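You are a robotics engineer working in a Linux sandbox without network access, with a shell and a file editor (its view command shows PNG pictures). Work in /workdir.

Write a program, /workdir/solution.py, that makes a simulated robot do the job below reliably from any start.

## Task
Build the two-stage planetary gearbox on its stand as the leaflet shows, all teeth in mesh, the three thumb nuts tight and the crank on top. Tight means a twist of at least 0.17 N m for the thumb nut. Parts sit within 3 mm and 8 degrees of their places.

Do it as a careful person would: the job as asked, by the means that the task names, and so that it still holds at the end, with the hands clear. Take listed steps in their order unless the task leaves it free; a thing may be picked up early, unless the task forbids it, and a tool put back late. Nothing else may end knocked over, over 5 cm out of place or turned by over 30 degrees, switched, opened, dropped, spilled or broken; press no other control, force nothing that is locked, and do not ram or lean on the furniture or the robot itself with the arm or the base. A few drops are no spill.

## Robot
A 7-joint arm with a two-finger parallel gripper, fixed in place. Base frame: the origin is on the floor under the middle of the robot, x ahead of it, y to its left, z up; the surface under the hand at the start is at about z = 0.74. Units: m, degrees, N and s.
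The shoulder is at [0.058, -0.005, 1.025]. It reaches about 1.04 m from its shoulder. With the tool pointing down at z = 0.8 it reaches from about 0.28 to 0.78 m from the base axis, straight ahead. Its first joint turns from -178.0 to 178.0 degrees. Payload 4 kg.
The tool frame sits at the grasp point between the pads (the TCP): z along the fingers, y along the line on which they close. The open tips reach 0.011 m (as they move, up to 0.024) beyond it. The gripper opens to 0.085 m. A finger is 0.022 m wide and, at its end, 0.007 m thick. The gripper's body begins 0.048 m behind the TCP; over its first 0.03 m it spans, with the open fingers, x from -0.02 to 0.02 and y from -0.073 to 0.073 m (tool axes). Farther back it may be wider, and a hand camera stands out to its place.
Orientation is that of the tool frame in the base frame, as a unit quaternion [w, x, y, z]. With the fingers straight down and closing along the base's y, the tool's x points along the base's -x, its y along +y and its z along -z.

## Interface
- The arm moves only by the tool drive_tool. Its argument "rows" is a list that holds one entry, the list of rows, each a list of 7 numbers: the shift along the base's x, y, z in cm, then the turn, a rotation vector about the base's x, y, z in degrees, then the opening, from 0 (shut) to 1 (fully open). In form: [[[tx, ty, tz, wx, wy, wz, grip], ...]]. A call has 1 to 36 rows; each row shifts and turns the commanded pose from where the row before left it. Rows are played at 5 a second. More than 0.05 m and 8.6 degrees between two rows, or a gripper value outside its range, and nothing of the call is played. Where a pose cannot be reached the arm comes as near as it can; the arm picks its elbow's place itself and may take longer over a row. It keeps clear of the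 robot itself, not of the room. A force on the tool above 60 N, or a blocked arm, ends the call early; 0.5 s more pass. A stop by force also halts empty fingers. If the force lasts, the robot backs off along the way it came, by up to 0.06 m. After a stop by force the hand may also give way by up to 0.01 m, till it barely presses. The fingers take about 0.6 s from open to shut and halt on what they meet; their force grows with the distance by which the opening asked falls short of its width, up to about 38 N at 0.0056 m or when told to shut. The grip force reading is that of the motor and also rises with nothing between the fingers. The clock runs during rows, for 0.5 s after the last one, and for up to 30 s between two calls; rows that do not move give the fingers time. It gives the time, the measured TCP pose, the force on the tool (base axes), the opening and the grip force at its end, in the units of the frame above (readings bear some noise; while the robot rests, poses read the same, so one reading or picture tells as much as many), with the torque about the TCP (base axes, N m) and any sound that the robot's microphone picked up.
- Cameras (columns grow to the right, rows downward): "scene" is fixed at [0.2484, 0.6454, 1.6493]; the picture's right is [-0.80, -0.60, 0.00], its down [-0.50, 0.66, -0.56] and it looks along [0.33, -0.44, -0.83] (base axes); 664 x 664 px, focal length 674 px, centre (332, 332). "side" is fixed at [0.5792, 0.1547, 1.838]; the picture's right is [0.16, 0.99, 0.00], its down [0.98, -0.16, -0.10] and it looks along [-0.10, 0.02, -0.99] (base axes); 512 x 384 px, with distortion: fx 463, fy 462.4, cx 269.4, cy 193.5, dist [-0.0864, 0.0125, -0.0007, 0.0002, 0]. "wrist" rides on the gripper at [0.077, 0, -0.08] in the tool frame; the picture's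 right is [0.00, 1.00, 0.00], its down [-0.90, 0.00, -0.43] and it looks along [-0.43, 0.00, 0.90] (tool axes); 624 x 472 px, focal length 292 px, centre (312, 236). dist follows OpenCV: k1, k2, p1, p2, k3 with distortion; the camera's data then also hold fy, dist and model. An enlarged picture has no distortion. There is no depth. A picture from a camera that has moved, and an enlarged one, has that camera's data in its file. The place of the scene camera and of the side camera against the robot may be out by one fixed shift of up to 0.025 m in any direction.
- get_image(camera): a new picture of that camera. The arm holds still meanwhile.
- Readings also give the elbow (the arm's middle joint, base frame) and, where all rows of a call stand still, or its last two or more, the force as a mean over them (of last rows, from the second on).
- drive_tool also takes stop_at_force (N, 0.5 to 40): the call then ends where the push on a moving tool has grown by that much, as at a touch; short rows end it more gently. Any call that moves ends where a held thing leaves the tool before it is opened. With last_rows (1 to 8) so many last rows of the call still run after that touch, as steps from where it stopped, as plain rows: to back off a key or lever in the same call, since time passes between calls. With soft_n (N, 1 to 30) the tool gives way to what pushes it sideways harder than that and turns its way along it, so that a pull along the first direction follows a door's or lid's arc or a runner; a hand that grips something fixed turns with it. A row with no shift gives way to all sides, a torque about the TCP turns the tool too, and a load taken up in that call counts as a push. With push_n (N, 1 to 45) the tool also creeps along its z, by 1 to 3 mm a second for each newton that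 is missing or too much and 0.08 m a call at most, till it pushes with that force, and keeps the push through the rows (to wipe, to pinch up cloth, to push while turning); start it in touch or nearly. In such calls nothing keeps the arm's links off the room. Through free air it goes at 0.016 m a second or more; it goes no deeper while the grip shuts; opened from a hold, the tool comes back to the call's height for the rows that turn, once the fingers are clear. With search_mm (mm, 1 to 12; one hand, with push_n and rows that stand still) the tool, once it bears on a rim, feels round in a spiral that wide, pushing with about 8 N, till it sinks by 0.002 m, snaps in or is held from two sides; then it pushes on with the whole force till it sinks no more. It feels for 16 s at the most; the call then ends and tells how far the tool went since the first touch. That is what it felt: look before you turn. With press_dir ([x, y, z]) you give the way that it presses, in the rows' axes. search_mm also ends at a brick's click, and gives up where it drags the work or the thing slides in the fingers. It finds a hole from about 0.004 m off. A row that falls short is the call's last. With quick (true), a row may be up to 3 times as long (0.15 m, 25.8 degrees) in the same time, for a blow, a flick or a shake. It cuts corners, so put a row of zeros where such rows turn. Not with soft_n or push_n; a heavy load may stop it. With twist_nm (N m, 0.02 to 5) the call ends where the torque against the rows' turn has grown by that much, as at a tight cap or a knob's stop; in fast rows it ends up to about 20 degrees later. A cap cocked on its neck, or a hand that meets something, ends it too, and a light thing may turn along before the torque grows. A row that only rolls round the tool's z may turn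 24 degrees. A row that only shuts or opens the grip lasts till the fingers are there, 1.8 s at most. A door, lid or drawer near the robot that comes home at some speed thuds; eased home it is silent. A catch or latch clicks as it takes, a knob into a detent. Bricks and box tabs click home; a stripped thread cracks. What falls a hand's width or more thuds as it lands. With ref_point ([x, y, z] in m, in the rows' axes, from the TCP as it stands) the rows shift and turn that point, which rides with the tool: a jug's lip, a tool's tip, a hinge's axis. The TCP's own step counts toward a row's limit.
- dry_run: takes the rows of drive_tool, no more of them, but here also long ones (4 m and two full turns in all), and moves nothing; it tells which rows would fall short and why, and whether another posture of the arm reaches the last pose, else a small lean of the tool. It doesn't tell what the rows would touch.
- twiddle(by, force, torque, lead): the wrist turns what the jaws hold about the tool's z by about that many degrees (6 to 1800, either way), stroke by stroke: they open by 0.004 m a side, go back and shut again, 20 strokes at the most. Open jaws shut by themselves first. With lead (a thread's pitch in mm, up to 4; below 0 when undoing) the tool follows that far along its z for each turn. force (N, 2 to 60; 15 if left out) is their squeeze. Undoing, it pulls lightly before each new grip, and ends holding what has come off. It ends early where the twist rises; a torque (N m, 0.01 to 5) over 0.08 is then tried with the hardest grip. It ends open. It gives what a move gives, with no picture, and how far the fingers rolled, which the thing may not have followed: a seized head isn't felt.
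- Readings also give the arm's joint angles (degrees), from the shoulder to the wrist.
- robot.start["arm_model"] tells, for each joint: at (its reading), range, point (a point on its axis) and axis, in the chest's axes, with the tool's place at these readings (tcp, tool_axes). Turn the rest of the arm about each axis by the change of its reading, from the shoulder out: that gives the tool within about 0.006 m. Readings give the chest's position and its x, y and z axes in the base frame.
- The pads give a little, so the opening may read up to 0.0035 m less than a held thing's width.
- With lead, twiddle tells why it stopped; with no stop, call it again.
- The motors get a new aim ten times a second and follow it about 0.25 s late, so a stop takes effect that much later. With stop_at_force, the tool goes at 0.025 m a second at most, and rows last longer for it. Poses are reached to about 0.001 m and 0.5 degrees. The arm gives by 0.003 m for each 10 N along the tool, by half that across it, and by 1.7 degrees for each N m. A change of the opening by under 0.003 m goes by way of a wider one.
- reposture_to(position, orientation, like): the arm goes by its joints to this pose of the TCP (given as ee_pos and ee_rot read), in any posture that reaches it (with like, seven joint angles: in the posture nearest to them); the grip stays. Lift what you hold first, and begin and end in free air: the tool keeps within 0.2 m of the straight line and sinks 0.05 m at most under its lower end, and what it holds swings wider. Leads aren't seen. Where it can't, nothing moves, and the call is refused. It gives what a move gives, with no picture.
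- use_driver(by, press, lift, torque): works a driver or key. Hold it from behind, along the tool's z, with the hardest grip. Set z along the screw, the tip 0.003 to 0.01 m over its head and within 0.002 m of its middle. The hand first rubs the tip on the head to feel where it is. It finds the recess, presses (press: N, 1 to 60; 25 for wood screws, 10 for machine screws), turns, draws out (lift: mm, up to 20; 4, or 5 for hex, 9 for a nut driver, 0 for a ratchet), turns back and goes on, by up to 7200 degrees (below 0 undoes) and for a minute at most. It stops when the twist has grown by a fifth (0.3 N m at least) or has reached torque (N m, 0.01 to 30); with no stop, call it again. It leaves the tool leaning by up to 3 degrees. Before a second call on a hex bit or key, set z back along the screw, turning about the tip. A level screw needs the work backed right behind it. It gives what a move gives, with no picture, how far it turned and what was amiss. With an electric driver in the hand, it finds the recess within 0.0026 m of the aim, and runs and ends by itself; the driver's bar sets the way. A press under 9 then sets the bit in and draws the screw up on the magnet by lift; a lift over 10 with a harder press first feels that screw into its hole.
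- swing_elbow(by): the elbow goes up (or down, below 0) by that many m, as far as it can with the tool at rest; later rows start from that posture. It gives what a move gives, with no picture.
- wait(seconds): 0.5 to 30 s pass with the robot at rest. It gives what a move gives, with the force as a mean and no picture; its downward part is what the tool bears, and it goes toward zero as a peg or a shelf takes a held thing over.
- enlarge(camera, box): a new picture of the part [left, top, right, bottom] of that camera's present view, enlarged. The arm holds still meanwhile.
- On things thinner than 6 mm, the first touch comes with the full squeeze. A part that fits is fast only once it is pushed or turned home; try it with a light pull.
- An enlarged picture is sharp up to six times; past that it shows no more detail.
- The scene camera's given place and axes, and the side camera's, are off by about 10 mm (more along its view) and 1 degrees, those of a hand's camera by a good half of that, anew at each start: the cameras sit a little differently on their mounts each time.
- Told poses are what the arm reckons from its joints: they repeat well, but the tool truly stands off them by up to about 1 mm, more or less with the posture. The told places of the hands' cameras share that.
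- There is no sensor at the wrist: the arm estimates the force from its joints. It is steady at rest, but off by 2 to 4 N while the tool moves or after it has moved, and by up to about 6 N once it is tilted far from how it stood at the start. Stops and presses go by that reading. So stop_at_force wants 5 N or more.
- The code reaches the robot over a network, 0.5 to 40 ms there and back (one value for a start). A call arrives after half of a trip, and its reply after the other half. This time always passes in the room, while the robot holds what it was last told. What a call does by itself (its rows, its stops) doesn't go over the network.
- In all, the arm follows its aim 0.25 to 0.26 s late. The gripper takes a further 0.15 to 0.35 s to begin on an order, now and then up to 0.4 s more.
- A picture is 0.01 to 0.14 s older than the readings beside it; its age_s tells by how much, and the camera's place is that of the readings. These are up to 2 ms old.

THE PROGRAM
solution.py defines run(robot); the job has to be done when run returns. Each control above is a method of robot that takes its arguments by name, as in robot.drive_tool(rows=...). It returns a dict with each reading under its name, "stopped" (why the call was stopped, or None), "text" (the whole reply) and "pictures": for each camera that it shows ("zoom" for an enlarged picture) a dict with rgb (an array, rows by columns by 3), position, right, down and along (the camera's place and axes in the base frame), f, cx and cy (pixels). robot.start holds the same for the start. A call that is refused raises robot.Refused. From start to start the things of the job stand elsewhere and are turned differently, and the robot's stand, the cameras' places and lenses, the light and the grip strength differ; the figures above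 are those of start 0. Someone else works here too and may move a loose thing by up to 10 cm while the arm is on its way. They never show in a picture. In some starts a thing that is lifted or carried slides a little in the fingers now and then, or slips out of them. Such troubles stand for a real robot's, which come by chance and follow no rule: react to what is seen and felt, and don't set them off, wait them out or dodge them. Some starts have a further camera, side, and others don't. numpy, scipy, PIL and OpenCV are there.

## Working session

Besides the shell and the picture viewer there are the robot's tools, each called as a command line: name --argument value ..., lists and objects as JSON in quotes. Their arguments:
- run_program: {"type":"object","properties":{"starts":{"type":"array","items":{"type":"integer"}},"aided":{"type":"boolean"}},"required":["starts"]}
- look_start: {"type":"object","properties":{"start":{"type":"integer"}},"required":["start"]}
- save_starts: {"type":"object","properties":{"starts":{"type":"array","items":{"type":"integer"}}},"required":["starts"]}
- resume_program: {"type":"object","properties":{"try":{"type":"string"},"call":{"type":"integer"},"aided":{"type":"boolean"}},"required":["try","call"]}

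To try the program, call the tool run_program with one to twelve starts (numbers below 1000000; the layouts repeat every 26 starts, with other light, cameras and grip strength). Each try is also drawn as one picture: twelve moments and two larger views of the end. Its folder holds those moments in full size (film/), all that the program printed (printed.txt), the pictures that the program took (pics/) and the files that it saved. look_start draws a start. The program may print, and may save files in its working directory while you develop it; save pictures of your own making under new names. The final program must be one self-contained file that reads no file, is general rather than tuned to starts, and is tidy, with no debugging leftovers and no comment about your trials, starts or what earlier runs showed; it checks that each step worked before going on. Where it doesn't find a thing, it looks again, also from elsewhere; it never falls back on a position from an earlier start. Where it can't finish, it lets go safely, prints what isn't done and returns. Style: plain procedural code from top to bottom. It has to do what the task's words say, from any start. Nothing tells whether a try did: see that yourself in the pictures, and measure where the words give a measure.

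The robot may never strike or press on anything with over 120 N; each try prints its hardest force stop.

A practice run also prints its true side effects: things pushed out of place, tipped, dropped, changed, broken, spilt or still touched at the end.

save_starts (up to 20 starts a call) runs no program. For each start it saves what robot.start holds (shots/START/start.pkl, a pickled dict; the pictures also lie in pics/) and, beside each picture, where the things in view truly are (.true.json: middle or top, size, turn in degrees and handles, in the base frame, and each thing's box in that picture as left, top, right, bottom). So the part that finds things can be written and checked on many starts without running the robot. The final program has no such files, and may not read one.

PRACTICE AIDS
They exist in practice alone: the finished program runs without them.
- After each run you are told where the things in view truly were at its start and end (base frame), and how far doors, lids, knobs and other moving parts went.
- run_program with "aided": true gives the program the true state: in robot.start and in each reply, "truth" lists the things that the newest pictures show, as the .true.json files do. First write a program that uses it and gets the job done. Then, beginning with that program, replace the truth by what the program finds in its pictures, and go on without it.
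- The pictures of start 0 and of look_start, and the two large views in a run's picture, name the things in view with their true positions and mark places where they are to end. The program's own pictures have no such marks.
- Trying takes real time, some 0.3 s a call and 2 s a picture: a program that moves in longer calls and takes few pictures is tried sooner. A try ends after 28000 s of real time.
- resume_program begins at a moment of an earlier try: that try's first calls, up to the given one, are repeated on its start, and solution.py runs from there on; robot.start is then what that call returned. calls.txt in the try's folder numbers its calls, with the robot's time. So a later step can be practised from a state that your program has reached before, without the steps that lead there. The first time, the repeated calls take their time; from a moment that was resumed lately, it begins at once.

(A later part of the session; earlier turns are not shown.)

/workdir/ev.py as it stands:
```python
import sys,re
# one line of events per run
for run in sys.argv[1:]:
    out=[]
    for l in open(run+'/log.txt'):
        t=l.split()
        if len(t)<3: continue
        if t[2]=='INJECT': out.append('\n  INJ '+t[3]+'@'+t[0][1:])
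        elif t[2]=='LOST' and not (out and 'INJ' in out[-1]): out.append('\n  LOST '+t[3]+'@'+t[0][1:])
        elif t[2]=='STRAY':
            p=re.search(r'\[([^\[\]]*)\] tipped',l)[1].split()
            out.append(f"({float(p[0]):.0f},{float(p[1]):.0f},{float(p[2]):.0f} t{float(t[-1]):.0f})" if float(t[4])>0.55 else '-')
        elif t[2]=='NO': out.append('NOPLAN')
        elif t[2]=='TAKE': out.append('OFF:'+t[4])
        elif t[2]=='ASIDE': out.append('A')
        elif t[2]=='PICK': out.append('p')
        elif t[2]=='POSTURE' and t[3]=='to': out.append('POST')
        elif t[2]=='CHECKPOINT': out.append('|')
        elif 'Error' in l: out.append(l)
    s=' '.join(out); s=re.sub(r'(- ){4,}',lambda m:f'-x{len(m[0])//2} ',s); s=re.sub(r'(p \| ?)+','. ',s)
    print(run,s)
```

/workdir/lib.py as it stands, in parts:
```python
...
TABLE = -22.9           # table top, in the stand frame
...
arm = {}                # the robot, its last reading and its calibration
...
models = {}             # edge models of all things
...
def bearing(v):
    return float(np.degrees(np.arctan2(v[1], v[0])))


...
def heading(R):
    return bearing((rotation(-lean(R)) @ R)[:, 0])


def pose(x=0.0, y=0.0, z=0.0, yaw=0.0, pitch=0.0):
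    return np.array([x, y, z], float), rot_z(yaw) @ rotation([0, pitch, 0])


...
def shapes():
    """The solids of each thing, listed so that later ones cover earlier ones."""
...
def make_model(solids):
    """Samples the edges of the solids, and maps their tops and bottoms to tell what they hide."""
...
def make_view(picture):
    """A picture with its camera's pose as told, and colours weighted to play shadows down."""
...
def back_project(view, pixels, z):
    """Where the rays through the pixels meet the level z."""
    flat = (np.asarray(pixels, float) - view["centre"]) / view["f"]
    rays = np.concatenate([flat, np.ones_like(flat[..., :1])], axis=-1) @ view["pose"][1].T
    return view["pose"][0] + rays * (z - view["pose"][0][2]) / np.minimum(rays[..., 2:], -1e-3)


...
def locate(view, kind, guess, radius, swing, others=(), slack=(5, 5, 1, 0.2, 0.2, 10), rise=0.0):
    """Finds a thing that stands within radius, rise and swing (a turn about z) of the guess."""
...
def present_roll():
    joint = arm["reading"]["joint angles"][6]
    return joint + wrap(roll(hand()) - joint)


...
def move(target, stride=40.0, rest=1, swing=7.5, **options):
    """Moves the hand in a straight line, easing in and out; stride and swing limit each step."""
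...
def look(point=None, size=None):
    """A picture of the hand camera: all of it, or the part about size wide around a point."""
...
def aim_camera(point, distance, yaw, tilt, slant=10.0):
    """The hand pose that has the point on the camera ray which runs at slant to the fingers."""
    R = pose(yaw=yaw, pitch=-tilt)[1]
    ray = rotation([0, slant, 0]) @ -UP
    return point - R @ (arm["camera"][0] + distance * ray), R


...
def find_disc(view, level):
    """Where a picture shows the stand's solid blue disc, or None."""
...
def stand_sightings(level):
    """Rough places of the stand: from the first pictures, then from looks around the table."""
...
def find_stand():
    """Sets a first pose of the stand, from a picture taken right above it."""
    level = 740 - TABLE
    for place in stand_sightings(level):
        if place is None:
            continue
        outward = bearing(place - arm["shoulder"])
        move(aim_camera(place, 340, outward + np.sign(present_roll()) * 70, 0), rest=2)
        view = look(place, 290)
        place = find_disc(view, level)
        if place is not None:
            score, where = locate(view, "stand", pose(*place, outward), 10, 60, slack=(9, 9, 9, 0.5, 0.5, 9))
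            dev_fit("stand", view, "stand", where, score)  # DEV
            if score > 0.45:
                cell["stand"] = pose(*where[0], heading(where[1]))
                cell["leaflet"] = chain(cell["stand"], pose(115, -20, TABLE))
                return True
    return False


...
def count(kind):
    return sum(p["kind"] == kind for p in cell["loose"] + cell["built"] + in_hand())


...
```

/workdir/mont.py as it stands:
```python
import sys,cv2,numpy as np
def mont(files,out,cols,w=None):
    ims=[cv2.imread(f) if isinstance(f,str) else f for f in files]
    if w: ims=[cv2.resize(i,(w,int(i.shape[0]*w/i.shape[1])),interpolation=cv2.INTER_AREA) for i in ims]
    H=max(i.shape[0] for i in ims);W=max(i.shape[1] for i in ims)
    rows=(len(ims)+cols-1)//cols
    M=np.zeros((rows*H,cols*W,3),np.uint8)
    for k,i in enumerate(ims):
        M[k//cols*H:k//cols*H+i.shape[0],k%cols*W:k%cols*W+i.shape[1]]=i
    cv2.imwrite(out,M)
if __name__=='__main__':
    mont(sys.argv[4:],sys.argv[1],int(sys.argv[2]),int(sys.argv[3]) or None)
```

run_program --starts '[130,132,141,156,157,159,160,161,162,163,164,165]'

```text
start 130: the program ran to its end; ended at 1287 s after 470 calls; force stops 0; side effects: none; picture: runs/021_start130/film.png
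truly, at the start (base frame, m): planet gear middle [0.752, 0.423, 0.75], turned 27.0 degrees; planet gear middle [0.648, 0.568, 0.75], turned -42.0 degrees; planet gear middle [0.715, 0.522, 0.75], turned -15.0 degrees; planet carrier middle [0.41, 0.347, 0.752], turned -123.0 degrees; sun gear middle [0.583, 0.486, 0.755], turned 174.0 degrees; ring gear middle [0.602, 0.372, 0.745], turned -99.0 degrees; planet gear middle [0.677, -0.183, 0.75], turned 79.0 degrees; planet gear middle [0.521, -0.264, 0.75], turned 128.0 degrees; planet gear middle [0.712, -0.111, 0.75], turned 61.0 degrees; planet carrier middle [0.449, -0.048, 0.752], turned 11.0 degrees; sun gear middle [0.38, -0.152, 0.755], turned 46.0 degrees; ring gear middle [0.588, -0.044, 0.745], turned -87.0 degrees; spacer middle [0.485, 0.291, 0.75], turned 9.0 degrees; spacer middle [0.492, 0.377, 0.75], turned 100.0 degrees; spacer middle [0.594, 0.057, 0.75], turned 35.0 degrees; crank middle [0.446, 0.513, 0.757], turned -155.0 degrees
truly, at the end (base frame, m): planet gear middle [0.58, 0.145, 0.811], turned -15.0 degrees; planet gear middle [0.536, 0.171, 0.811], turned -75.0 degrees; planet gear middle [0.58, 0.197, 0.811], turned 17.0 degrees; planet carrier middle [0.558, 0.171, 0.805], turned -91.0 degrees; sun gear middle [0.565, 0.171, 0.816], turned 90.0 degrees; ring gear middle [0.56, 0.161, 0.806], turned 150.0 degrees; planet gear middle [0.58, 0.144, 0.781], turned 46.0 degrees; planet gear middle [0.579, 0.196, 0.781], turned -133.0 degrees; planet gear middle [0.534, 0.17, 0.781], turned 134.0 degrees; planet carrier middle [0.568, 0.164, 0.775], turned 30.0 degrees; sun gear middle [0.565, 0.171, 0.786], turned 90.0 degrees; ring gear middle [0.575, 0.171, 0.776], turned -90.0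 degrees; spacer middle [0.531, 0.112, 0.791], turned 134.0 degrees; spacer middle [0.531, 0.229, 0.791], turned 4.0 degrees; spacer middle [0.633, 0.17, 0.791], turned -41.0 degrees; crank middle [0.565, 0.168, 0.839], turned -90.0 degrees
The gearbox is built.

start 132: the program ran to its end; ended at 1642 s after 571 calls; force stops 0; side effects: none; picture: runs/021_start132/film.png
truly, at the start (base frame, m): planet gear middle [0.628, 0.592, 0.75], turned -113.0 degrees; planet gear middle [0.481, 0.456, 0.75], turned -8.0 degrees; planet gear middle [0.724, 0.444, 0.75], turned -164.0 degrees; planet carrier middle [0.455, 0.372, 0.752], turned -143.0 degrees; sun gear middle [0.49, 0.195, 0.755], turned 15.0 degrees; ring gear middle [0.595, 0.367, 0.745], turned 86.0 degrees; planet gear middle [0.752, -0.134, 0.75], turned -125.0 degrees; planet gear middle [0.759, -0.212, 0.75], turned -80.0 degrees; planet gear middle [0.57, -0.303, 0.75], turned -71.0 degrees; planet carrier middle [0.473, -0.084, 0.752], turned 72.0 degrees; sun gear middle [0.529, -0.182, 0.755], turned 31.0 degrees; ring gear middle [0.632, -0.062, 0.745], turned -94.0 degrees; spacer middle [0.476, 0.012, 0.75], turned 1.0 degrees; spacer middle [0.42, 0.256, 0.75], turned 19.0 degrees; spacer middle [0.535, -0.071, 0.75], turned -169.0 degrees; crank middle [0.567, 0.499, 0.757], turned -29.0 degrees
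truly, at the end (base frame, m): planet gear middle [0.586, 0.17, 0.811], turned -165.0 degrees; planet gear middle [0.63, 0.197, 0.781], turned 14.0 degrees; planet gear middle [0.63, 0.196, 0.811], turned -106.0 degrees; planet carrier middle [0.608, 0.171, 0.805], turned -90.0 degrees; sun gear middle [0.615, 0.171, 0.816], turned -30.0 degrees; ring gear middle [0.61, 0.179, 0.806], turned 30.0 degrees; planet gear middle [0.585, 0.17, 0.781], turned -46.0 degrees; planet gear middle [0.63, 0.145, 0.811], turned -135.0 degrees; planet gear middle [0.63, 0.145, 0.781], turned -104.0 degrees; planet carrier middle [0.619, 0.164, 0.775], turned 30.0 degrees; sun gear middle [0.615, 0.17, 0.786], turned 30.0 degrees; ring gear middle [0.626, 0.17, 0.776], turned -90.0 degrees; spacer middle [0.682, 0.17, 0.791], turned 18.0 degrees; spacer middle [0.581, 0.229, 0.791], turned -80.0 degrees; spacer middle [0.581, 0.112, 0.791], turned -95.0 degrees; crank middle [0.615, 0.168, 0.839], turned -89.0 degrees
The gearbox is built.

start 141: the program ran to its end; ended at 1421 s after 493 calls; force stops 0; side effects: none; picture: runs/021_start141/film.png
truly, at the start (base frame, m): planet gear middle [0.55, 0.633, 0.75], turned 155.0 degrees; planet gear middle [0.411, 0.674, 0.75], turned -173.0 degrees; planet gear middle [0.398, 0.399, 0.75], turned 17.0 degrees; planet carrier middle [0.394, 0.589, 0.752], turned 67.0 degrees; sun gear middle [0.472, 0.674, 0.755], turned -120.0 degrees; ring gear middle [0.529, 0.519, 0.745], turned -97.0 degrees; planet gear middle [0.352, 0.114, 0.75], turned -5.0 degrees; planet gear middle [0.602, -0.067, 0.75], turned -119.0 degrees; planet gear middle [0.74, 0.017, 0.75], turned 29.0 degrees; planet carrier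 middle [0.482, -0.047, 0.752], turned 159.0 degrees; sun gear middle [0.473, -0.132, 0.755], turned -64.0 degrees; ring gear middle [0.509, 0.101, 0.745], turned -19.0 degrees; spacer middle [0.398, 0.032, 0.75], turned -57.0 degrees; spacer middle [0.316, 0.377, 0.75], turned 18.0 degrees; spacer middle [0.545, 0.417, 0.75], turned 116.0 degrees; crank middle [0.387, 0.489, 0.757], turned 175.0 degrees
truly, at the end (base frame, m): planet gear middle [0.486, 0.27, 0.811], turned 75.0 degrees; planet gear middle [0.531, 0.296, 0.811], turned 166.0 degrees; planet gear middle [0.53, 0.297, 0.781], turned 73.0 degrees; planet carrier middle [0.519, 0.264, 0.805], turned 30.0 degrees; sun gear middle [0.515, 0.27, 0.816], turned -150.0 degrees; ring gear middle [0.526, 0.27, 0.806], turned -90.0 degrees; planet gear middle [0.485, 0.27, 0.781], turned -76.0 degrees; planet gear middle [0.53, 0.245, 0.781], turned -15.0 degrees; planet gear middle [0.53, 0.244, 0.811], turned -15.0 degrees; planet carrier middle [0.519, 0.277, 0.775], turned 151.0 degrees; sun gear middle [0.515, 0.27, 0.786], turned -29.0 degrees; ring gear middle [0.51, 0.279, 0.776], turned 30.0 degrees; spacer middle [0.482, 0.211, 0.791], turned -10.0 degrees; spacer middle [0.482, 0.329, 0.791], turned 80.0 degrees; spacer middle [0.583, 0.27, 0.791], turned -4.0 degrees; crank middle [0.515, 0.267, 0.839], turned -90.0 degrees
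The gearbox is built.

start 156: the program ran to its end; ended at 25 s after 16 calls; force stops 0; side effects: none; picture: runs/021_start156/film.png
truly, at the start (base frame, m): planet gear middle [0.752, 0.423, 0.75], turned 27.0 degrees; planet gear middle [0.648, 0.568, 0.75], turned -42.0 degrees; planet gear middle [0.715, 0.522, 0.75], turned -15.0 degrees; planet carrier middle [0.41, 0.347, 0.752], turned -123.0 degrees; sun gear middle [0.583, 0.486, 0.755], turned 174.0 degrees; ring gear middle [0.602, 0.372, 0.745], turned -99.0 degrees; planet gear middle [0.677, -0.183, 0.75], turned 79.0 degrees; planet gear middle [0.521, -0.264, 0.75], turned 128.0 degrees; planet gear middle [0.712, -0.111, 0.75], turned 61.0 degrees; planet carrier middle [0.449, -0.048, 0.752], turned 11.0 degrees; sun gear middle [0.38, -0.152, 0.755], turned 46.0 degrees; ring gear middle [0.588, -0.044, 0.745], turned -87.0 degrees; spacer middle [0.485, 0.291, 0.75], turned 9.0 degrees; spacer middle [0.492, 0.377, 0.75], turned 100.0 degrees; spacer middle [0.594, 0.057, 0.75], turned 35.0 degrees; crank middle [0.446, 0.513, 0.757], turned -155.0 degrees
truly, at the end (base frame, m): planet gear middle [0.752, 0.423, 0.75], turned 27.0 degrees; planet gear middle [0.648, 0.568, 0.75], turned -42.0 degrees; planet gear middle [0.715, 0.522, 0.75], turned -15.0 degrees; planet carrier middle [0.41, 0.347, 0.752], turned -123.0 degrees; sun gear middle [0.583, 0.486, 0.755], turned 174.0 degrees; ring gear middle [0.602, 0.372, 0.745], turned -99.0 degrees; planet gear middle [0.677, -0.183, 0.75], turned 79.0 degrees; planet gear middle [0.521, -0.264, 0.75], turned 128.0 degrees; planet gear middle [0.712, -0.111, 0.75], turned 61.0 degrees; planet carrier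 middle [0.449, -0.048, 0.752], turned 11.0 degrees; sun gear middle [0.38, -0.152, 0.755], turned 46.0 degrees; ring gear middle [0.588, -0.044, 0.745], turned -87.0 degrees; spacer middle [0.485, 0.291, 0.75], turned 9.0 degrees; spacer middle [0.492, 0.377, 0.75], turned 100.0 degrees; spacer middle [0.594, 0.057, 0.75], turned 35.0 degrees; crank middle [0.446, 0.513, 0.757], turned -155.0 degrees
Not done: carrier, ring, planet, planet, planet, sun, spacer, spacer, spacer, carrier, ring, planet, planet, planet, sun, nut, nut, nut, crank

start 157: the program ran to its end; ended at 1497 s after 505 calls; force stops 0; side effects: none; picture: runs/021_start157/film.png
truly, at the start (base frame, m): planet gear middle [0.32, 0.751, 0.75], turned -22.0 degrees; planet gear middle [0.003, 0.558, 0.75], turned -158.0 degrees; planet gear middle [0.242, 0.729, 0.75], turned 78.0 degrees; planet carrier middle [0.16, 0.404, 0.752], turned -24.0 degrees; sun gear middle [0.095, 0.485, 0.755], turned 60.0 degrees; ring gear middle [0.28, 0.519, 0.745], turned -123.0 degrees; planet gear middle [0.744, 0.237, 0.75], turned 15.0 degrees; planet gear middle [0.653, 0.036, 0.75], turned 62.0 degrees; planet gear middle [0.657, 0.125, 0.75], turned -48.0 degrees; planet carrier middle [0.417, 0.135, 0.752], turned -118.0 degrees; sun gear middle [0.595, 0.013, 0.755], turned -152.0 degrees; ring gear middle [0.555, 0.255, 0.745], turned -145.0 degrees; spacer middle [0.25, 0.35, 0.75], turned -4.0 degrees; spacer middle [0.514, 0.144, 0.75], turned -41.0 degrees; spacer middle [0.458, 0.05, 0.75], turned 53.0 degrees; crank middle [0.12, 0.589, 0.757], turned -172.0 degrees
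truly, at the end (base frame, m): planet gear middle [0.399, 0.357, 0.811], turned -32.0 degrees; planet gear middle [0.412, 0.407, 0.781], turned -152.0 degrees; planet gear middle [0.412, 0.407, 0.811], turned 89.0 degrees; planet carrier middle [0.415, 0.373, 0.775], turned -45.0 degrees; sun gear middle [0.42, 0.378, 0.786], turned 15.0 degrees; ring gear middle [0.424, 0.369, 0.776], turned -165.0 degrees; planet gear middle [0.449, 0.371, 0.811], turned -31.0 degrees; planet gear middle [0.399, 0.357, 0.781], turned 119.0 degrees; planet gear middle [0.449, 0.371, 0.781], turned -61.0 degrees; planet carrier middle [0.415, 0.373, 0.805], turned -45.0 degrees; sun gear middle [0.42, 0.378, 0.816], turned -165.0 degrees; ring gear middle [0.423, 0.369, 0.806], turned -165.0 degrees; spacer middle [0.468, 0.426, 0.791], turned 24.0 degrees; spacer middle [0.439, 0.313, 0.791], turned 28.0 degrees; spacer middle [0.355, 0.396, 0.791], turned 18.0 degrees; crank middle [0.422, 0.376, 0.839], turned -45.0 degrees
The gearbox is built.

start 159: the program ran to its end; ended at 1181 s after 409 calls; force stops 0; side effects: none; picture: runs/021_start159/film.png
truly, at the start (base frame, m): planet gear middle [0.738, 0.291, 0.75], turned -9.0 degrees; planet gear middle [0.606, 0.293, 0.75], turned 168.0 degrees; planet gear middle [0.675, 0.303, 0.75], turned -32.0 degrees; planet carrier middle [0.432, 0.116, 0.752], turned -107.0 degrees; sun gear middle [0.513, 0.361, 0.755], turned 93.0 degrees; ring gear middle [0.565, 0.149, 0.745], turned 88.0 degrees; planet gear middle [0.475, -0.371, 0.75], turned 26.0 degrees; planet gear middle [0.477, -0.449, 0.75], turned 138.0 degrees; planet gear middle [0.585, -0.399, 0.75], turned 121.0 degrees;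 planet carrier middle [0.402, -0.232, 0.752], turned -100.0 degrees; sun gear middle [0.677, -0.331, 0.755], turned 116.0 degrees; ring gear middle [0.545, -0.213, 0.745], turned -84.0 degrees; spacer middle [0.493, 0.26, 0.75], turned -67.0 degrees; spacer middle [0.662, 0.237, 0.75], turned -110.0 degrees; spacer middle [0.4, -0.003, 0.75], turned -153.0 degrees; crank middle [0.434, 0.313, 0.757], turned -53.0 degrees
truly, at the end (base frame, m): planet gear middle [0.536, -0.03, 0.811], turned -15.0 degrees; planet gear middle [0.58, -0.004, 0.811], turned -166.0 degrees; planet gear middle [0.58, -0.004, 0.781], turned -18.0 degrees; planet carrier middle [0.558, -0.03, 0.805], turned -90.0 degrees; sun gear middle [0.565, -0.03, 0.816], turned 31.0 degrees; ring gear middle [0.56, -0.021, 0.806], turned 30.0 degrees; planet gear middle [0.58, -0.056, 0.781], turned 73.0 degrees; planet gear middle [0.581, -0.056, 0.811], turned 105.0 degrees; planet gear middle [0.535, -0.03, 0.781], turned -166.0 degrees; planet carrier middle [0.558, -0.03, 0.775], turned -90.0 degrees; sun gear middle [0.565, -0.03, 0.786], turned 90.0 degrees; ring gear middle [0.576, -0.03, 0.776], turned -90.0 degrees; spacer middle [0.633, -0.031, 0.791], turned -94.0 degrees; spacer middle [0.531, -0.089, 0.791], turned -148.0 degrees; spacer middle [0.531, 0.029, 0.791], turned -153.0 degrees; crank middle [0.565, -0.033, 0.839], turned -90.0 degrees
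The gearbox is built.

start 160: the program ran to its end; ended at 1368 s after 487 calls; force stops 0; side effects: none; picture: runs/021_start160/film.png
truly, at the start (base frame, m): planet gear middle [0.403, 0.202, 0.75], turned 28.0 degrees; planet gear middle [0.759, 0.289, 0.75], turned 64.0 degrees; planet gear middle [0.56, 0.412, 0.75], turned 74.0 degrees; planet carrier middle [0.383, 0.294, 0.752], turned -155.0 degrees; sun gear middle [0.703, 0.418, 0.755], turned -61.0 degrees; ring gear middle [0.573, 0.29, 0.745], turned -87.0 degrees; planet gear middle [0.572, -0.277, 0.75], turned 99.0 degrees; planet gear middle [0.467, -0.35, 0.75], turned 24.0 degrees; planet gear middle [0.689, -0.289, 0.75], turned -30.0 degrees; planet carrier middle [0.413, -0.154, 0.752], turned -165.0 degrees; sun gear middle [0.487, -0.264, 0.755], turned -176.0 degrees; ring gear middle [0.567, -0.092, 0.745], turned 69.0 degrees; spacer middle [0.467, 0.328, 0.75], turned 51.0 degrees; spacer middle [0.436, -0.08, 0.75], turned 125.0 degrees; spacer middle [0.516, 0.183, 0.75], turned 118.0 degrees; crank middle [0.411, 0.456, 0.757], turned -132.0 degrees
truly, at the end (base frame, m): planet gear middle [0.58, 0.096, 0.781], turned 74.0 degrees; planet gear middle [0.536, 0.07, 0.811], turned 105.0 degrees; planet gear middle [0.58, 0.095, 0.811], turned 105.0 degrees; planet carrier middle [0.569, 0.076, 0.805], turned 150.0 degrees; sun gear middle [0.565, 0.07, 0.816], turned -89.0 degrees; ring gear middle [0.576, 0.07, 0.776], turned -90.0 degrees; planet gear middle [0.581, 0.045, 0.781], turned 76.0 degrees; planet gear middle [0.535, 0.07, 0.781], turned 134.0 degrees; planet gear middle [0.58, 0.044, 0.811], turned 44.0 degrees; planet carrier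 middle [0.558, 0.07, 0.775], turned -89.0 degrees; sun gear middle [0.565, 0.07, 0.786], turned -150.0 degrees; ring gear middle [0.559, 0.061, 0.806], turned 150.0 degrees; spacer middle [0.531, 0.129, 0.791], turned -50.0 degrees; spacer middle [0.531, 0.012, 0.791], turned -155.0 degrees; spacer middle [0.633, 0.07, 0.791], turned 29.0 degrees; crank middle [0.565, 0.068, 0.839], turned -89.0 degrees
The gearbox is built.

start 161: the program ran to its end; ended at 1445 s after 499 calls; force stops 0; side effects: none; picture: runs/021_start161/film.png
truly, at the start (base frame, m): planet gear middle [0.568, -0.044, 0.75], turned -23.0 degrees; planet gear middle [0.679, -0.273, 0.75], turned 102.0 degrees; planet gear middle [0.683, -0.169, 0.75], turned -26.0 degrees; planet carrier middle [0.307, -0.29, 0.752], turned 50.0 degrees; sun gear middle [0.782, -0.269, 0.755], turned -119.0 degrees; ring gear middle [0.528, -0.279, 0.745], turned -134.0 degrees; planet gear middle [0.087, -0.633, 0.75], turned 133.0 degrees; planet gear middle [0.012, -0.69, 0.75], turned -128.0 degrees; planet gear middle [0.14, -0.67, 0.75], turned 30.0 degrees; planet carrier middle [0.116, -0.49, 0.752], turned 74.0 degrees; sun gear middle [0.203, -0.806, 0.755], turned -126.0 degrees; ring gear middle [0.219, -0.593, 0.745], turned -135.0 degrees; spacer middle [0.465, -0.077, 0.75], turned -83.0 degrees; spacer middle [0.629, -0.23, 0.75], turned -31.0 degrees; spacer middle [0.528, -0.005, 0.75], turned 24.0 degrees; crank middle [0.529, -0.122, 0.757], turned -33.0 degrees
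truly, at the end (base frame, m): planet gear middle [0.357, -0.399, 0.811], turned -29.0 degrees; planet gear middle [0.407, -0.413, 0.781], turned 148.0 degrees; planet gear middle [0.407, -0.413, 0.811], turned 0.0 degrees; planet carrier middle [0.385, -0.418, 0.805], turned 105.0 degrees; sun gear middle [0.378, -0.42, 0.786], turned -135.0 degrees; ring gear middle [0.385, -0.429, 0.776], turned -135.0 degrees; planet gear middle [0.371, -0.449, 0.811], turned 90.0 degrees; planet gear middle [0.357, -0.4, 0.781], turned -30.0 degrees; planet gear middle [0.37, -0.45, 0.781], turned -2.0 degrees; planet carrier middle [0.385, -0.419, 0.775], turned 105.0 degrees; sun gear middle [0.378, -0.421, 0.816], turned -135.0 degrees; ring gear middle [0.386, -0.428, 0.806], turned -135.0 degrees; spacer middle [0.313, -0.438, 0.791], turned 174.0 degrees; spacer middle [0.396, -0.356, 0.791], turned -120.0 degrees; spacer middle [0.426, -0.469, 0.791], turned 24.0 degrees; crank middle [0.376, -0.423, 0.839], turned -135.0 degrees
The gearbox is built.

start 162: the program ran to its end; ended at 1208 s after 429 calls; force stops 0; side effects: none; picture: runs/021_start162/film.png
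truly, at the start (base frame, m): planet gear middle [0.926, -0.04, 0.75], turned -123.0 degrees; planet gear middle [0.836, 0.052, 0.75], turned 38.0 degrees; planet gear middle [0.602, 0.113, 0.75], turned -129.0 degrees; planet carrier middle [0.547, 0.015, 0.752], turned 150.0 degrees; sun gear middle [0.742, 0.096, 0.755], turned 131.0 degrees; ring gear middle [0.711, -0.041, 0.745], turned -124.0 degrees; planet gear middle [0.224, -0.469, 0.75], turned -106.0 degrees; planet gear middle [0.173, -0.389, 0.75], turned 163.0 degrees; planet gear middle [0.333, -0.586, 0.75], turned -172.0 degrees; planet carrier middle [0.246, -0.286, 0.752], turned -114.0 degrees; sun gear middle [0.415, -0.119, 0.755], turned -129.0 degrees; ring gear middle [0.398, -0.354, 0.745], turned 168.0 degrees; spacer middle [0.676, 0.203, 0.75], turned 29.0 degrees; spacer middle [0.63, 0.039, 0.75], turned -96.0 degrees; spacer middle [0.63, -0.15, 0.75], turned 52.0 degrees; crank middle [0.714, 0.154, 0.757], turned 62.0 degrees
truly, at the end (base frame, m): planet gear middle [0.498, -0.187, 0.811], turned 153.0 degrees; planet gear middle [0.548, -0.201, 0.811], turned -29.0 degrees; planet gear middle [0.549, -0.201, 0.781], turned -118.0 degrees; planet carrier middle [0.527, -0.207, 0.805], turned 105.0 degrees; sun gear middle [0.52, -0.209, 0.816], turned 165.0 degrees; ring gear middle [0.527, -0.216, 0.806], turned -135.0 degrees; planet gear middle [0.512, -0.238, 0.781], turned -119.0 degrees; planet gear middle [0.499, -0.188, 0.781], turned -90.0 degrees; planet gear middle [0.512, -0.238, 0.811], turned -88.0 degrees; planet carrier middle [0.515, -0.204, 0.775], turned -135.0 degrees; sun gear middle [0.519, -0.209, 0.786], turned -135.0 degrees; ring gear middle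 [0.527, -0.216, 0.776], turned -135.0 degrees; spacer middle [0.567, -0.257, 0.791], turned -25.0 degrees; spacer middle [0.537, -0.143, 0.791], turned -127.0 degrees; spacer middle [0.454, -0.226, 0.791], turned 40.0 degrees; crank middle [0.518, -0.211, 0.839], turned -135.0 degrees
The gearbox is built.

start 163: the program ran to its end; ended at 1295 s after 471 calls; force stops 0; side effects: none; picture: runs/021_start163/film.png
truly, at the start (base frame, m): planet gear middle [0.55, 0.579, 0.75], turned -81.0 degrees; planet gear middle [0.691, 0.587, 0.75], turned 78.0 degrees; planet gear middle [0.792, 0.576, 0.75], turned 134.0 degrees; planet carrier middle [0.511, 0.409, 0.752], turned 2.0 degrees; sun gear middle [0.423, 0.607, 0.755], turned -100.0 degrees; ring gear middle [0.64, 0.452, 0.745], turned 11.0 degrees; planet gear middle [0.461, 0.011, 0.75], turned -108.0 degrees; planet gear middle [0.65, -0.04, 0.75], turned -5.0 degrees; planet gear middle [0.749, 0.023, 0.75], turned 152.0 degrees; planet carrier middle [0.662, -0.125, 0.752], turned 18.0 degrees; sun gear middle [0.498, -0.076, 0.755], turned -69.0 degrees; ring gear middle [0.604, 0.084, 0.745], turned -101.0 degrees; spacer middle [0.432, 0.429, 0.75], turned -153.0 degrees; spacer middle [0.423, 0.486, 0.75], turned 55.0 degrees; spacer middle [0.454, 0.154, 0.75], turned 12.0 degrees; crank middle [0.492, 0.501, 0.757], turned 116.0 degrees
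truly, at the end (base frame, m): planet gear middle [0.63, 0.296, 0.811], turned -104.0 degrees; planet gear middle [0.585, 0.271, 0.811], turned 47.0 degrees; planet gear middle [0.63, 0.245, 0.811], turned 75.0 degrees; planet carrier middle [0.619, 0.264, 0.805], turned 30.0 degrees; sun gear middle [0.615, 0.27, 0.816], turned -151.0 degrees; ring gear middle [0.61, 0.279, 0.806], turned 30.0 degrees; planet gear middle [0.585, 0.271, 0.781], turned -46.0 degrees; planet gear middle [0.63, 0.244, 0.781], turned -44.0 degrees; planet gear middle [0.631, 0.296, 0.781], turned -75.0 degrees; planet carrier middle [0.619, 0.264, 0.775], turned 29.0 degrees; sun gear middle [0.615, 0.27, 0.786], turned -31.0 degrees; ring gear middle [0.626, 0.27, 0.776], turned -90.0 degrees; spacer middle [0.683, 0.271, 0.791], turned 143.0 degrees; spacer middle [0.581, 0.329, 0.791], turned 105.0 degrees; spacer middle [0.581, 0.212, 0.791], turned 38.0 degrees; crank middle [0.615, 0.267, 0.839], turned -91.0 degrees
The gearbox is built.

start 164: the program ran to its end; ended at 1296 s after 470 calls; force stops 0; side effects: none; picture: runs/021_start164/film.png
truly, at the start (base frame, m): planet gear middle [0.361, 0.551, 0.75], turned -11.0 degrees; planet gear middle [0.6, 0.511, 0.75], turned -18.0 degrees; planet gear middle [0.662, 0.462, 0.75], turned -40.0 degrees; planet carrier middle [0.408, 0.327, 0.752], turned -82.0 degrees; sun gear middle [0.563, 0.58, 0.755], turned 178.0 degrees; ring gear middle [0.53, 0.38, 0.745], turned -89.0 degrees; planet gear middle [0.65, -0.163, 0.75], turned 145.0 degrees; planet gear middle [0.394, -0.248, 0.75], turned 32.0 degrees; planet gear middle [0.537, -0.143, 0.75], turned 76.0 degrees; planet carrier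 middle [0.382, -0.064, 0.752], turned -86.0 degrees; sun gear middle [0.52, -0.216, 0.755], turned 27.0 degrees; ring gear middle [0.526, -0.015, 0.745], turned -88.0 degrees; spacer middle [0.34, 0.209, 0.75], turned -18.0 degrees; spacer middle [0.317, 0.144, 0.75], turned 0.0 degrees; spacer middle [0.419, 0.417, 0.75], turned -61.0 degrees; crank middle [0.475, 0.538, 0.757], turned 84.0 degrees
truly, at the end (base frame, m): planet gear middle [0.53, 0.196, 0.781], turned -18.0 degrees; planet gear middle [0.485, 0.17, 0.811], turned -75.0 degrees; planet gear middle [0.53, 0.196, 0.811], turned 45.0 degrees; planet carrier middle [0.508, 0.17, 0.805], turned -91.0 degrees; sun gear middle [0.515, 0.17, 0.816], turned 150.0 degrees; ring gear middle [0.526, 0.17, 0.806], turned -90.0 degrees; planet gear middle [0.53, 0.144, 0.811], turned 77.0 degrees; planet gear middle [0.486, 0.17, 0.781], turned 44.0 degrees; planet gear middle [0.531, 0.144, 0.781], turned 43.0 degrees; planet carrier middle [0.519, 0.163, 0.775], turned 30.0 degrees; sun gear middle [0.515, 0.17, 0.786], turned 31.0 degrees; ring gear middle [0.526, 0.17, 0.776], turned -90.0 degrees; spacer middle [0.481, 0.229, 0.791], turned -37.0 degrees; spacer middle [0.481, 0.111, 0.791], turned -4.0 degrees; spacer middle [0.583, 0.17, 0.791], turned -133.0 degrees; crank middle [0.515, 0.167, 0.839], turned -90.0 degrees
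The gearbox is built.

start 165: the program ran to its end; ended at 1199 s after 433 calls; force stops 0; side effects: none; picture: runs/021_start165/film.png
truly, at the start (base frame, m): planet gear middle [0.754, 0.436, 0.75], turned -79.0 degrees; planet gear middle [0.455, 0.321, 0.75], turned 153.0 degrees; planet gear middle [0.69, 0.384, 0.75], turned 122.0 degrees; planet carrier middle [0.518, 0.205, 0.752], turned 88.0 degrees; sun gear middle [0.447, 0.249, 0.755], turned 59.0 degrees; ring gear middle [0.638, 0.235, 0.745], turned -93.0 degrees; planet gear middle [0.591, -0.347, 0.75], turned -86.0 degrees; planet gear middle [0.468, -0.328, 0.75], turned 17.0 degrees; planet gear middle [0.68, -0.378, 0.75], turned 10.0 degrees; planet carrier middle [0.502, -0.152, 0.752], turned -13.0 degrees; sun gear middle [0.512, -0.241, 0.755], turned -12.0 degrees; ring gear middle [0.638, -0.194, 0.745], turned -87.0 degrees; spacer middle [0.463, -0.017, 0.75], turned 162.0 degrees; spacer middle [0.601, -0.095, 0.75], turned 70.0 degrees; spacer middle [0.511, -0.083, 0.75], turned 171.0 degrees; crank middle [0.511, 0.414, 0.757], turned 9.0 degrees
truly, at the end (base frame, m): planet gear middle [0.585, 0.02, 0.811], turned -103.0 degrees; planet gear middle [0.631, 0.046, 0.781], turned 165.0 degrees; planet gear middle [0.63, 0.046, 0.811], turned 137.0 degrees; planet carrier middle [0.619, 0.014, 0.805], turned 30.0 degrees; sun gear middle [0.615, 0.02, 0.786], turned 30.0 degrees; ring gear middle [0.626, 0.02, 0.806], turned -90.0 degrees; planet gear middle [0.586, 0.02, 0.781], turned -15.0 degrees; planet gear middle [0.63, -0.005, 0.781], turned 16.0 degrees; planet gear middle [0.63, -0.005, 0.811], turned 47.0 degrees; planet carrier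 middle [0.619, 0.014, 0.775], turned 30.0 degrees; sun gear middle [0.615, 0.02, 0.816], turned 30.0 degrees; ring gear middle [0.626, 0.02, 0.776], turned -90.0 degrees; spacer middle [0.581, -0.039, 0.791], turned -128.0 degrees; spacer middle [0.683, 0.02, 0.791], turned 158.0 degrees; spacer middle [0.581, 0.079, 0.791], turned 170.0 degrees; crank middle [0.615, 0.017, 0.839], turned -90.0 degrees
The gearbox is built.
```

```bash
cd /workdir; python3 ev.py runs/021_*; cat runs/021_start156/log.txt | cut -c1-200; ls runs/021_start156 runs/021_start156/pics; cat runs/021_start156/calls.txt | cut -c1-150
```

```text
runs/021_start130 | . p . p A . p A . p A . p A . 
runs/021_start132 | . p (-89,-208,-23 t0) . p A p 
  LOST planet@265 (46,-211,-23 t1) . p 
  LOST planet@297 (9,224,-22 t0) . p A . p 
  LOST crank@544 (-60,279,-22 t0) . 
runs/021_start141 | . p A . p A . p A . p A . p A . 
runs/021_start156:
calls.txt
film
film.png
pics
printed.txt
solution.py
trace.txt
v0002.pkl
v0004.pkl
v0006.pkl
v0008.pkl
v0010.pkl
v0012.pkl
v0014.pkl
v0016.pkl

runs/021_start156/pics:
000_scene.json
000_scene.png
000_side.json
000_side.png
000_wrist.json
000_wrist.png
003_zoom.json
003_zoom.png
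005_zoom.json
005_zoom.png
007_zoom.json
007_zoom.png
010_wrist.json
010_wrist.png
012_zoom.json
012_zoom.png
015_wrist.json
015_wrist.png
017_zoom.json
017_zoom.png
020_wrist.json
020_wrist.png
1 5.3 s drive_tool
2 5.3 s enlarge
3 6.6 s drive_tool
4 6.6 s enlarge
5 7.9 s drive_tool
6 7.9 s enlarge
7 10.7 s drive_tool
8 10.7 s get_image
9 13.5 s drive_tool
10 13.5 s enlarge
11 17.3 s drive_tool
12 17.3 s get_image
13 21.1 s drive_tool
14 21.1 s enlarge
15 25.1 s drive_tool
16 25.1 s get_imageTraceback (most recent call last):
  File "/workdir/ev.py", line 5, in <module>
    for l in open(run+'/log.txt'):
             ~~~~^^^^^^^^^^^^^^^^
FileNotFoundError: [Errno 2] No such file or directory: 'runs/021_start156/log.txt'
cat: runs/021_start156/log.txt: No such file or directory
```

```bash
cd /workdir; export OMP_NUM_THREADS=1; python3 mont.py tmp/m.png 3 560 runs/021_start156/pics/{000_scene,000_wrist,003_zoom,010_wrist,012_zoom,017_zoom}.png; sed -i "s|    out=\[\]|    out=[]\n    if not __import__('os').path.exists(run+'/log.txt'): print(run,'no log'); continue|" ev.py; python3 ev.py runs/021_*
```

```text
runs/021_start130 | . p . p A . p A . p A . p A . 
runs/021_start132 | . p (-89,-208,-23 t0) . p A p 
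  LOST planet@265 (46,-211,-23 t1) . p 
  LOST planet@297 (9,224,-22 t0) . p A . p 
  LOST crank@544 (-60,279,-22 t0) . 
runs/021_start141 | . p A . p A . p A . p A . p A . 
runs/021_start156 no log
runs/021_start157 | . p . p A . p A . p A . 
runs/021_start159 | . p (-19,325,-23 t0) . p A . 
runs/021_start160 | . p (56,-303,-23 t0) . p (-50,112,-23 t0) . p A . p A . p A . 
runs/021_start161 | . p A . p A . p A . 
runs/021_start162 | . p A p 
  LOST planet@254 (-7,264,-22 t0) . p A . 
runs/021_start163 | . p A . p A . p A . p A p (-182,137,-23 t0) . 
runs/021_start164 | . p 
  LOST planet@94 (-4,-178,-23 t0) . p 
  LOST spacer@183 (-87,227,-23 t0) . p A . p A . p A . 
runs/021_start165 | . p A . p A . p A . 
```

View /workdir/tmp/m.png

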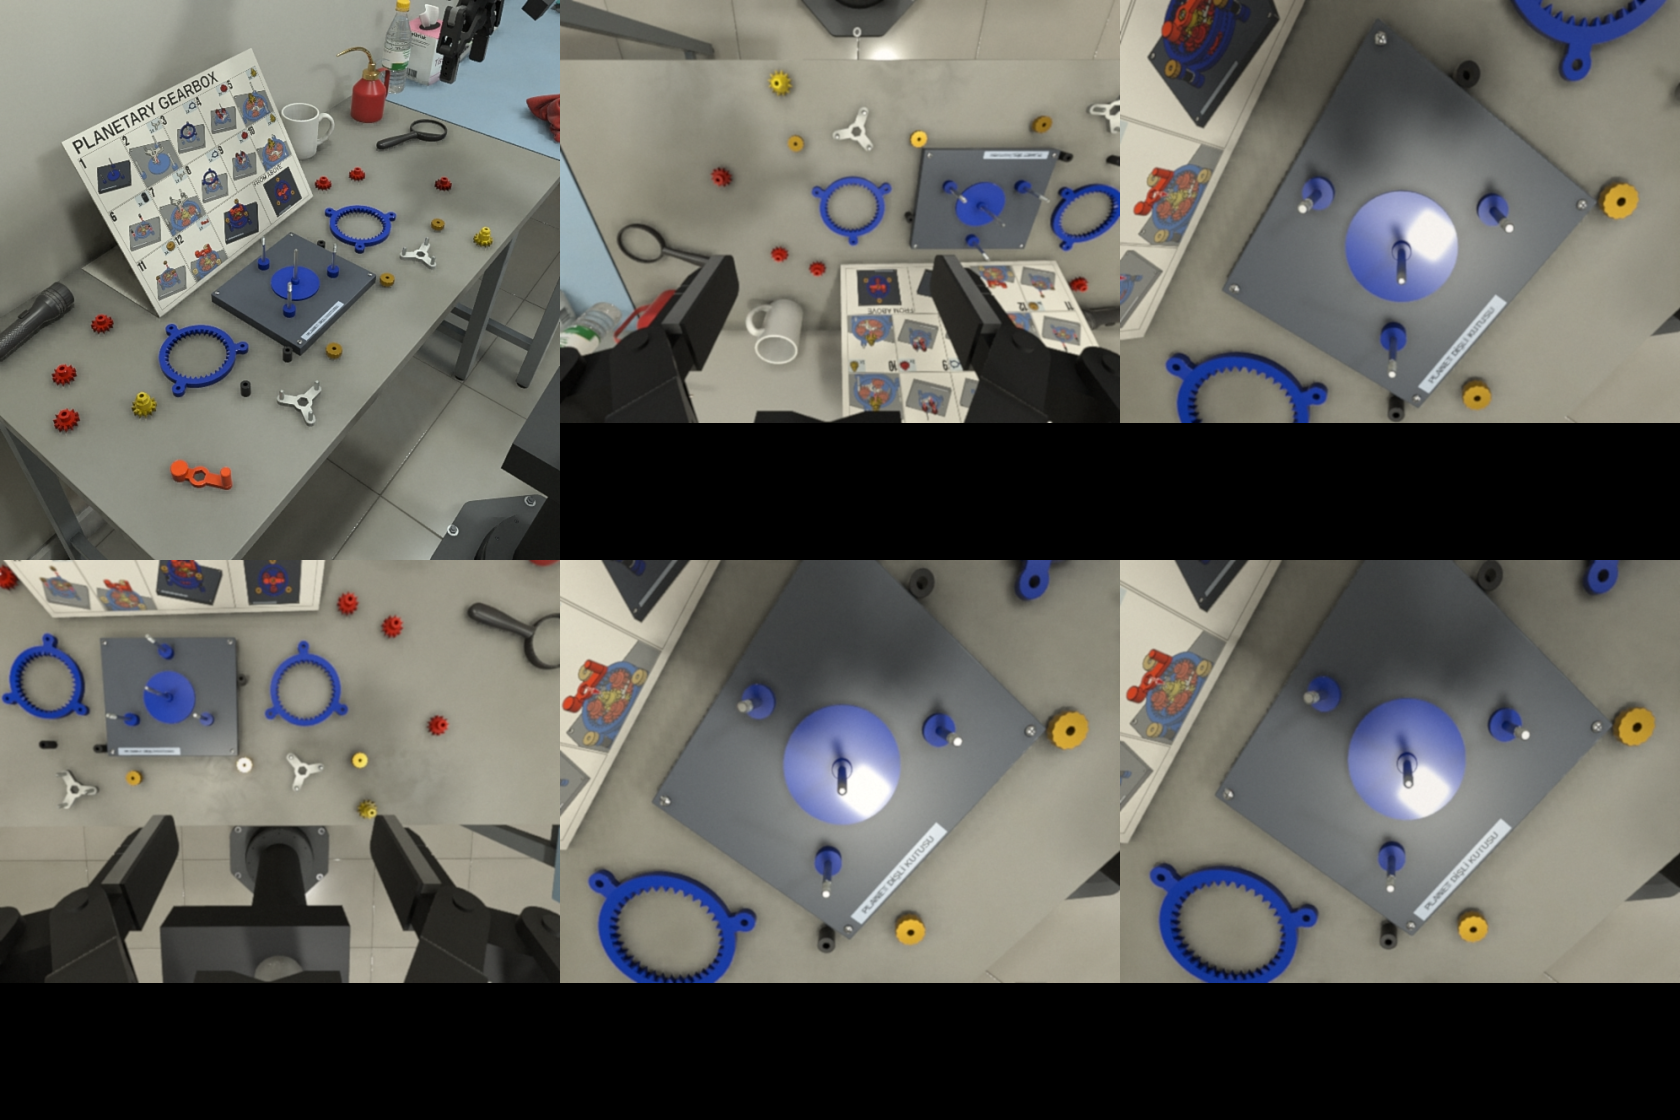

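```bash
cd /workdir; export OMP_NUM_THREADS=1 OPENBLAS_NUM_THREADS=1; cat src/x_survey.py; ls tmp/*.py *.py; python3 - <<'E'
def sub(f,a,b):
    s=open(f).read(); assert s.count(a)==1,(f,a,s.count(a)); open(f,'w').write(s.replace(a,b))
sub('src/d_find.py','''    """Sets a first pose of the stand, from a picture taken right above it."""
    level = 740 - TABLE
    for place in stand_sightings(level):
        if place is None:
            continue
        outward = bearing(place - arm["shoulder"])
        move(aim_camera(place, 340, outward + np.sign(present_roll()) * 70, 0), rest=2)
        view = look(place, 290)
        place = find_disc(view, level)
        if place is not None:
            score, where = locate(view, "stand", pose(*place, outward), 10, 60, slack=(9, 9, 9, 0.5, 0.5, 9))
''','''    """Sets a first pose of the stand, from a picture taken above it."""
    level, side = 740 - TABLE, np.sign(present_roll())
    for place in (place for place in stand_sightings(level) if place is not None):
        outward = bearing(place - arm["shoulder"])
        for turn, slant in ((70, 10), (110, 25), (-90, 20)):
            move(aim_camera(place, 340, outward + side * turn, 0, slant), rest=2)
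            view = look(place, 290)
            # Glare may wash the disc's colour out, but not the stand's edges.
            disc = find_disc(view, level)
            guess, doubt = (place, 48) if disc is None else (disc, 10)
            score, where = locate(view, "stand", pose(*guess, outward), doubt, 60, slack=(9, 9, 9, 0.5, 0.5, 9))
''')
E
python3 mk.py lib; cat > tmp/t_stand.py <<'E'
import sys,pickle,glob,time,json
sys.path.insert(0,'.')
import numpy as np, cv2
import lib
from lib import *
models.update({k: make_model(s) for k, s in shapes().items()})
def load(run,n):
    d=pickle.load(open(f'{run}/v{n:04d}.pkl','rb'))
    f=sorted(glob.glob(f'{run}/pics/*_zoom.png'))[0]
    pic=dict(d['pic'],rgb=cv2.imread(f)[:,:,::-1])
    return make_view(pic),d
rng=np.random.default_rng(0)
for run in sys.argv[1:]:
    view,d=load(run,2)
    level=740-TABLE
    place=back_project(view,np.array([312,236]),level)
    outward=bearing(place-d['arm']['shoulder'])
    disc=find_disc(view,level)
    out=[]
    for g,r in ([(disc,10)] if disc is not None else [])+[(place,48),(place+np.r_[rng.normal(0,10,2),0],48)]:
        t=time.time()
        s,w=locate(view,'stand',pose(*g,outward),r,60,slack=(9,9,9,0.5,0.5,9))
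        out.append(f"{s:.2f} {w[0].round(0)} {heading(w[1]):.0f} ({time.time()-t:.1f}s)")
    print(run[5:],None if disc is None else (disc-place)[:2].round(),' | '.join(out))
E
python3 tmp/t_stand.py runs/021_* runs/020_*
```

```text
def run(robot):
    models.update({kind: make_model(solids) for kind, solids in shapes().items()})
    cell.update(loose=[], built=[])
    start_arm(robot)
    log(find_stand())
    log(calibrate())
    dev_checkpoint('cal')
    for x, y in ((-120, -320), (90, -350), (-120, -100), (-120, 120), (-120, 330), (90, 330), (20, 170), (20, -170)):
        point = apply(cell["stand"], [x, y, TABLE])
        where = viewpoint(point, 330, heading(cell["stand"][1]), (10, 20, 30, 40, 50), 12)
        log(x, y, where and (heading(where[1]), lean(where[1])))
        travel(where)
        look(point, 290)
    dev_checkpoint('survey')
base.py
e1.py
e2.py
e3.py
ev.py
lib.py
mk.py
mkck.py
mont.py
off.py
solution.py
t1.py
t10.py
t11.py
t2.py
t3.py
t4.py
t5.py
t6.py
t7.py
t8.py
t9.py
tmp/d9.py
tmp/m8.py
tmp/post.py
tmp/t.py
tmp/t_detour.py
vis.py
021_start130 [12. 35.] 0.88 [563. 178. 767.] 0 (1.4s) | 0.89 [563. 178. 767.] 0 (0.5s) | 0.88 [563. 178. 767.] 0 (0.4s)
021_start132 [ 0. 15.] 0.90 [612. 166. 766.] -0 (1.3s) | 0.89 [612. 166. 766.] -0 (0.5s) | 0.89 [612. 166. 766.] -0 (0.5s)
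021_start141 [ 3. 41.] 0.90 [512. 273. 762.] 0 (1.3s) | 0.90 [512. 273. 762.] 0 (0.5s) | 0.90 [512. 273. 762.] 0 (0.5s)
021_start156 None 0.92 [571. 166. 760.] 0 (0.5s) | 0.92 [571. 166. 760.] 0 (0.5s)
021_start157 [-11.  -8.] 0.90 [421. 375. 768.] 45 (1.4s) | 0.90 [421. 375. 768.] 45 (0.5s) | 0.90 [421. 375. 768.] 45 (0.5s)
021_start159 [-0. -9.] 0.80 [567. -25. 756.] 0 (1.4s) | 0.81 [567. -25. 756.] 0 (0.5s) | 0.78 [567. -24. 756.] 0 (0.5s)
021_start160 [-20.   4.] 0.61 [561.  76. 764.] -0 (1.4s) | 0.61 [561.  76. 764.] -0 (0.5s) | 0.61 [561.  76. 764.] -0 (0.5s)
021_start161 [ 5. -6.] 0.88 [ 379. -424.  763.] -45 (1.4s) | 0.88 [ 379. -424.  763.] -45 (0.5s) | 0.88 [ 379. -424.  763.] -45 (0.4s)
021_start162 [28. -6.] 0.91 [ 523. -206.  767.] -44 (1.2s) | 0.91 [ 523. -206.  767.] -44 (0.4s) | 0.91 [ 523. -206.  767.] -44 (0.5s)
021_start163 [-14. -12.] 0.90 [610. 267. 757.] 0 (1.4s) | 0.89 [610. 267. 757.] 0 (0.5s) | 0.90 [610. 267. 757.] 0 (0.5s)
021_start164 [2. 6.] 0.89 [512. 176. 767.] 1 (1.5s) | 0.89 [512. 176. 767.] 1 (0.5s) | 0.89 [512. 176. 767.] 1 (0.5s)
021_start165 [-30.  19.] 0.92 [616.  11. 757.] -0 (1.4s) | 0.91 [616.  11. 757.] -0 (0.5s) | 0.92 [616.  11. 757.] -0 (0.5s)
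020_start130 [10. 37.] 0.89 [563. 178. 767.] 0 (1.3s) | 0.89 [563. 178. 767.] 0 (0.5s) | 0.89 [563. 178. 767.] 0 (0.4s)
020_start131 [-16.  17.] 0.89 [420. 371. 768.] 45 (1.3s) | 0.88 [420. 371. 768.] 45 (0.5s) | 0.89 [420. 371. 768.] 45 (0.5s)
020_start132 [ 0. 15.] 0.90 [612. 166. 766.] -0 (1.4s) | 0.90 [612. 166. 766.] -0 (0.5s) | 0.90 [612. 166. 766.] -0 (0.5s)
020_start133 [ 10. -20.] 0.89 [560. -29. 756.] 0 (1.3s) | 0.89 [560. -29. 756.] 0 (0.5s) | 0.89 [560. -29. 756.] 0 (0.5s)
020_start134 [-36. -10.] 0.87 [565.  75. 768.] 0 (1.4s) | 0.87 [565.  75. 768.] 0 (0.5s) | 0.88 [565.  75. 768.] 0 (0.5s)
020_start135 [-32.  -9.] 0.86 [ 370. -422.  758.] -45 (1.4s) | 0.86 [ 370. -422.  758.] -45 (0.4s) | 0.86 [ 370. -422.  758.] -45 (0.4s)
020_start136 [  4. -27.] 0.53 [ 518. -215.  763.] -45 (1.3s) | 0.54 [ 518. -216.  766.] -45 (0.5s) | 0.53 [ 518. -216.  765.] -45 (0.5s)
020_start137 [ 9. -6.] 0.90 [616. 275. 759.] 0 (1.4s) | 0.90 [616. 275. 759.] 0 (0.5s) | 0.90 [616. 275. 759.] 0 (0.5s)
020_start138 [  4. -23.] 0.53 [509. 162. 758.] -1 (1.4s) | 0.54 [509. 162. 759.] -1 (0.4s) | 0.53 [509. 162. 758.] -1 (0.4s)
020_start139 [-3. 35.] 0.57 [619.  30. 765.] -1 (1.3s) | 0.57 [619.  30. 765.] -1 (0.5s) | 0.57 [619.  30. 765.] -1 (0.5s)
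020_start140 [-12.  -9.] 0.88 [555. 166. 768.] 45 (1.4s) | 0.88 [555. 166. 768.] 45 (0.5s) | 0.88 [555. 166. 768.] 45 (0.5s)
020_start142 [ 49. -44.] 0.49 [420. 384. 765.] 45 (1.4s) | 0.49 [420. 385. 764.] 46 (0.5s) | 0.48 [420. 385. 764.] 45 (0.5s)
```

```bash
cd /workdir; export OMP_NUM_THREADS=1 OPENBLAS_NUM_THREADS=1; sed -i 's/slack=(9,9,9,0.5,0.5,9))/slack=(9,9,9,0.5,0.5,9),rise=10)/' tmp/t_stand.py; python3 tmp/t_stand.py runs/021_start{156,159,160} runs/020_start{136,138,139,142}; grep -h "fit stand" runs/0{1[4-9],2}*/log.txt | awk '{print $6}' | sort -n | head -20 | tr '\n' ' '
```

```text
021_start156 None 0.91 [571. 166. 760.] 0 (1.7s) | 0.91 [571. 166. 760.] 0 (1.6s)
021_start159 [-0. -9.] 0.90 [568. -25. 754.] 0 (19.1s) | 0.90 [568. -25. 754.] 0 (1.6s) | 0.90 [568. -25. 754.] 0 (1.6s)
021_start160 [-20.   4.] 0.89 [561.  76. 771.] -0 (19.3s) | 0.89 [561.  76. 771.] -0 (1.6s) | 0.89 [561.  76. 771.] -0 (1.6s)
020_start136 [  4. -27.] 0.90 [ 518. -216.  771.] -46 (19.3s) | 0.90 [ 518. -216.  771.] -46 (1.6s) | 0.90 [ 518. -216.  771.] -46 (1.6s)
020_start138 [  4. -23.] 0.87 [509. 162. 752.] -1 (19.2s) | 0.87 [509. 162. 752.] -1 (1.7s) | 0.87 [509. 162. 752.] -1 (1.7s)
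020_start139 [-3. 35.] 0.88 [618.  30. 772.] -1 (18.2s) | 0.88 [618.  30. 772.] -1 (1.7s) | 0.88 [618.  30. 772.] -1 (1.7s)
020_start142 [ 49. -44.] 0.89 [419. 386. 776.] 45 (19.7s) | 0.89 [419. 386. 776.] 45 (1.9s) | 0.26 [347. 407. 759.] 108 (1.9s)
0.46 0.48 0.49 0.51 0.53 0.53 0.56 0.56 0.57 0.59 0.61 0.8 0.84 0.86 0.86 0.86 0.86 0.87 0.87 0.88 
```

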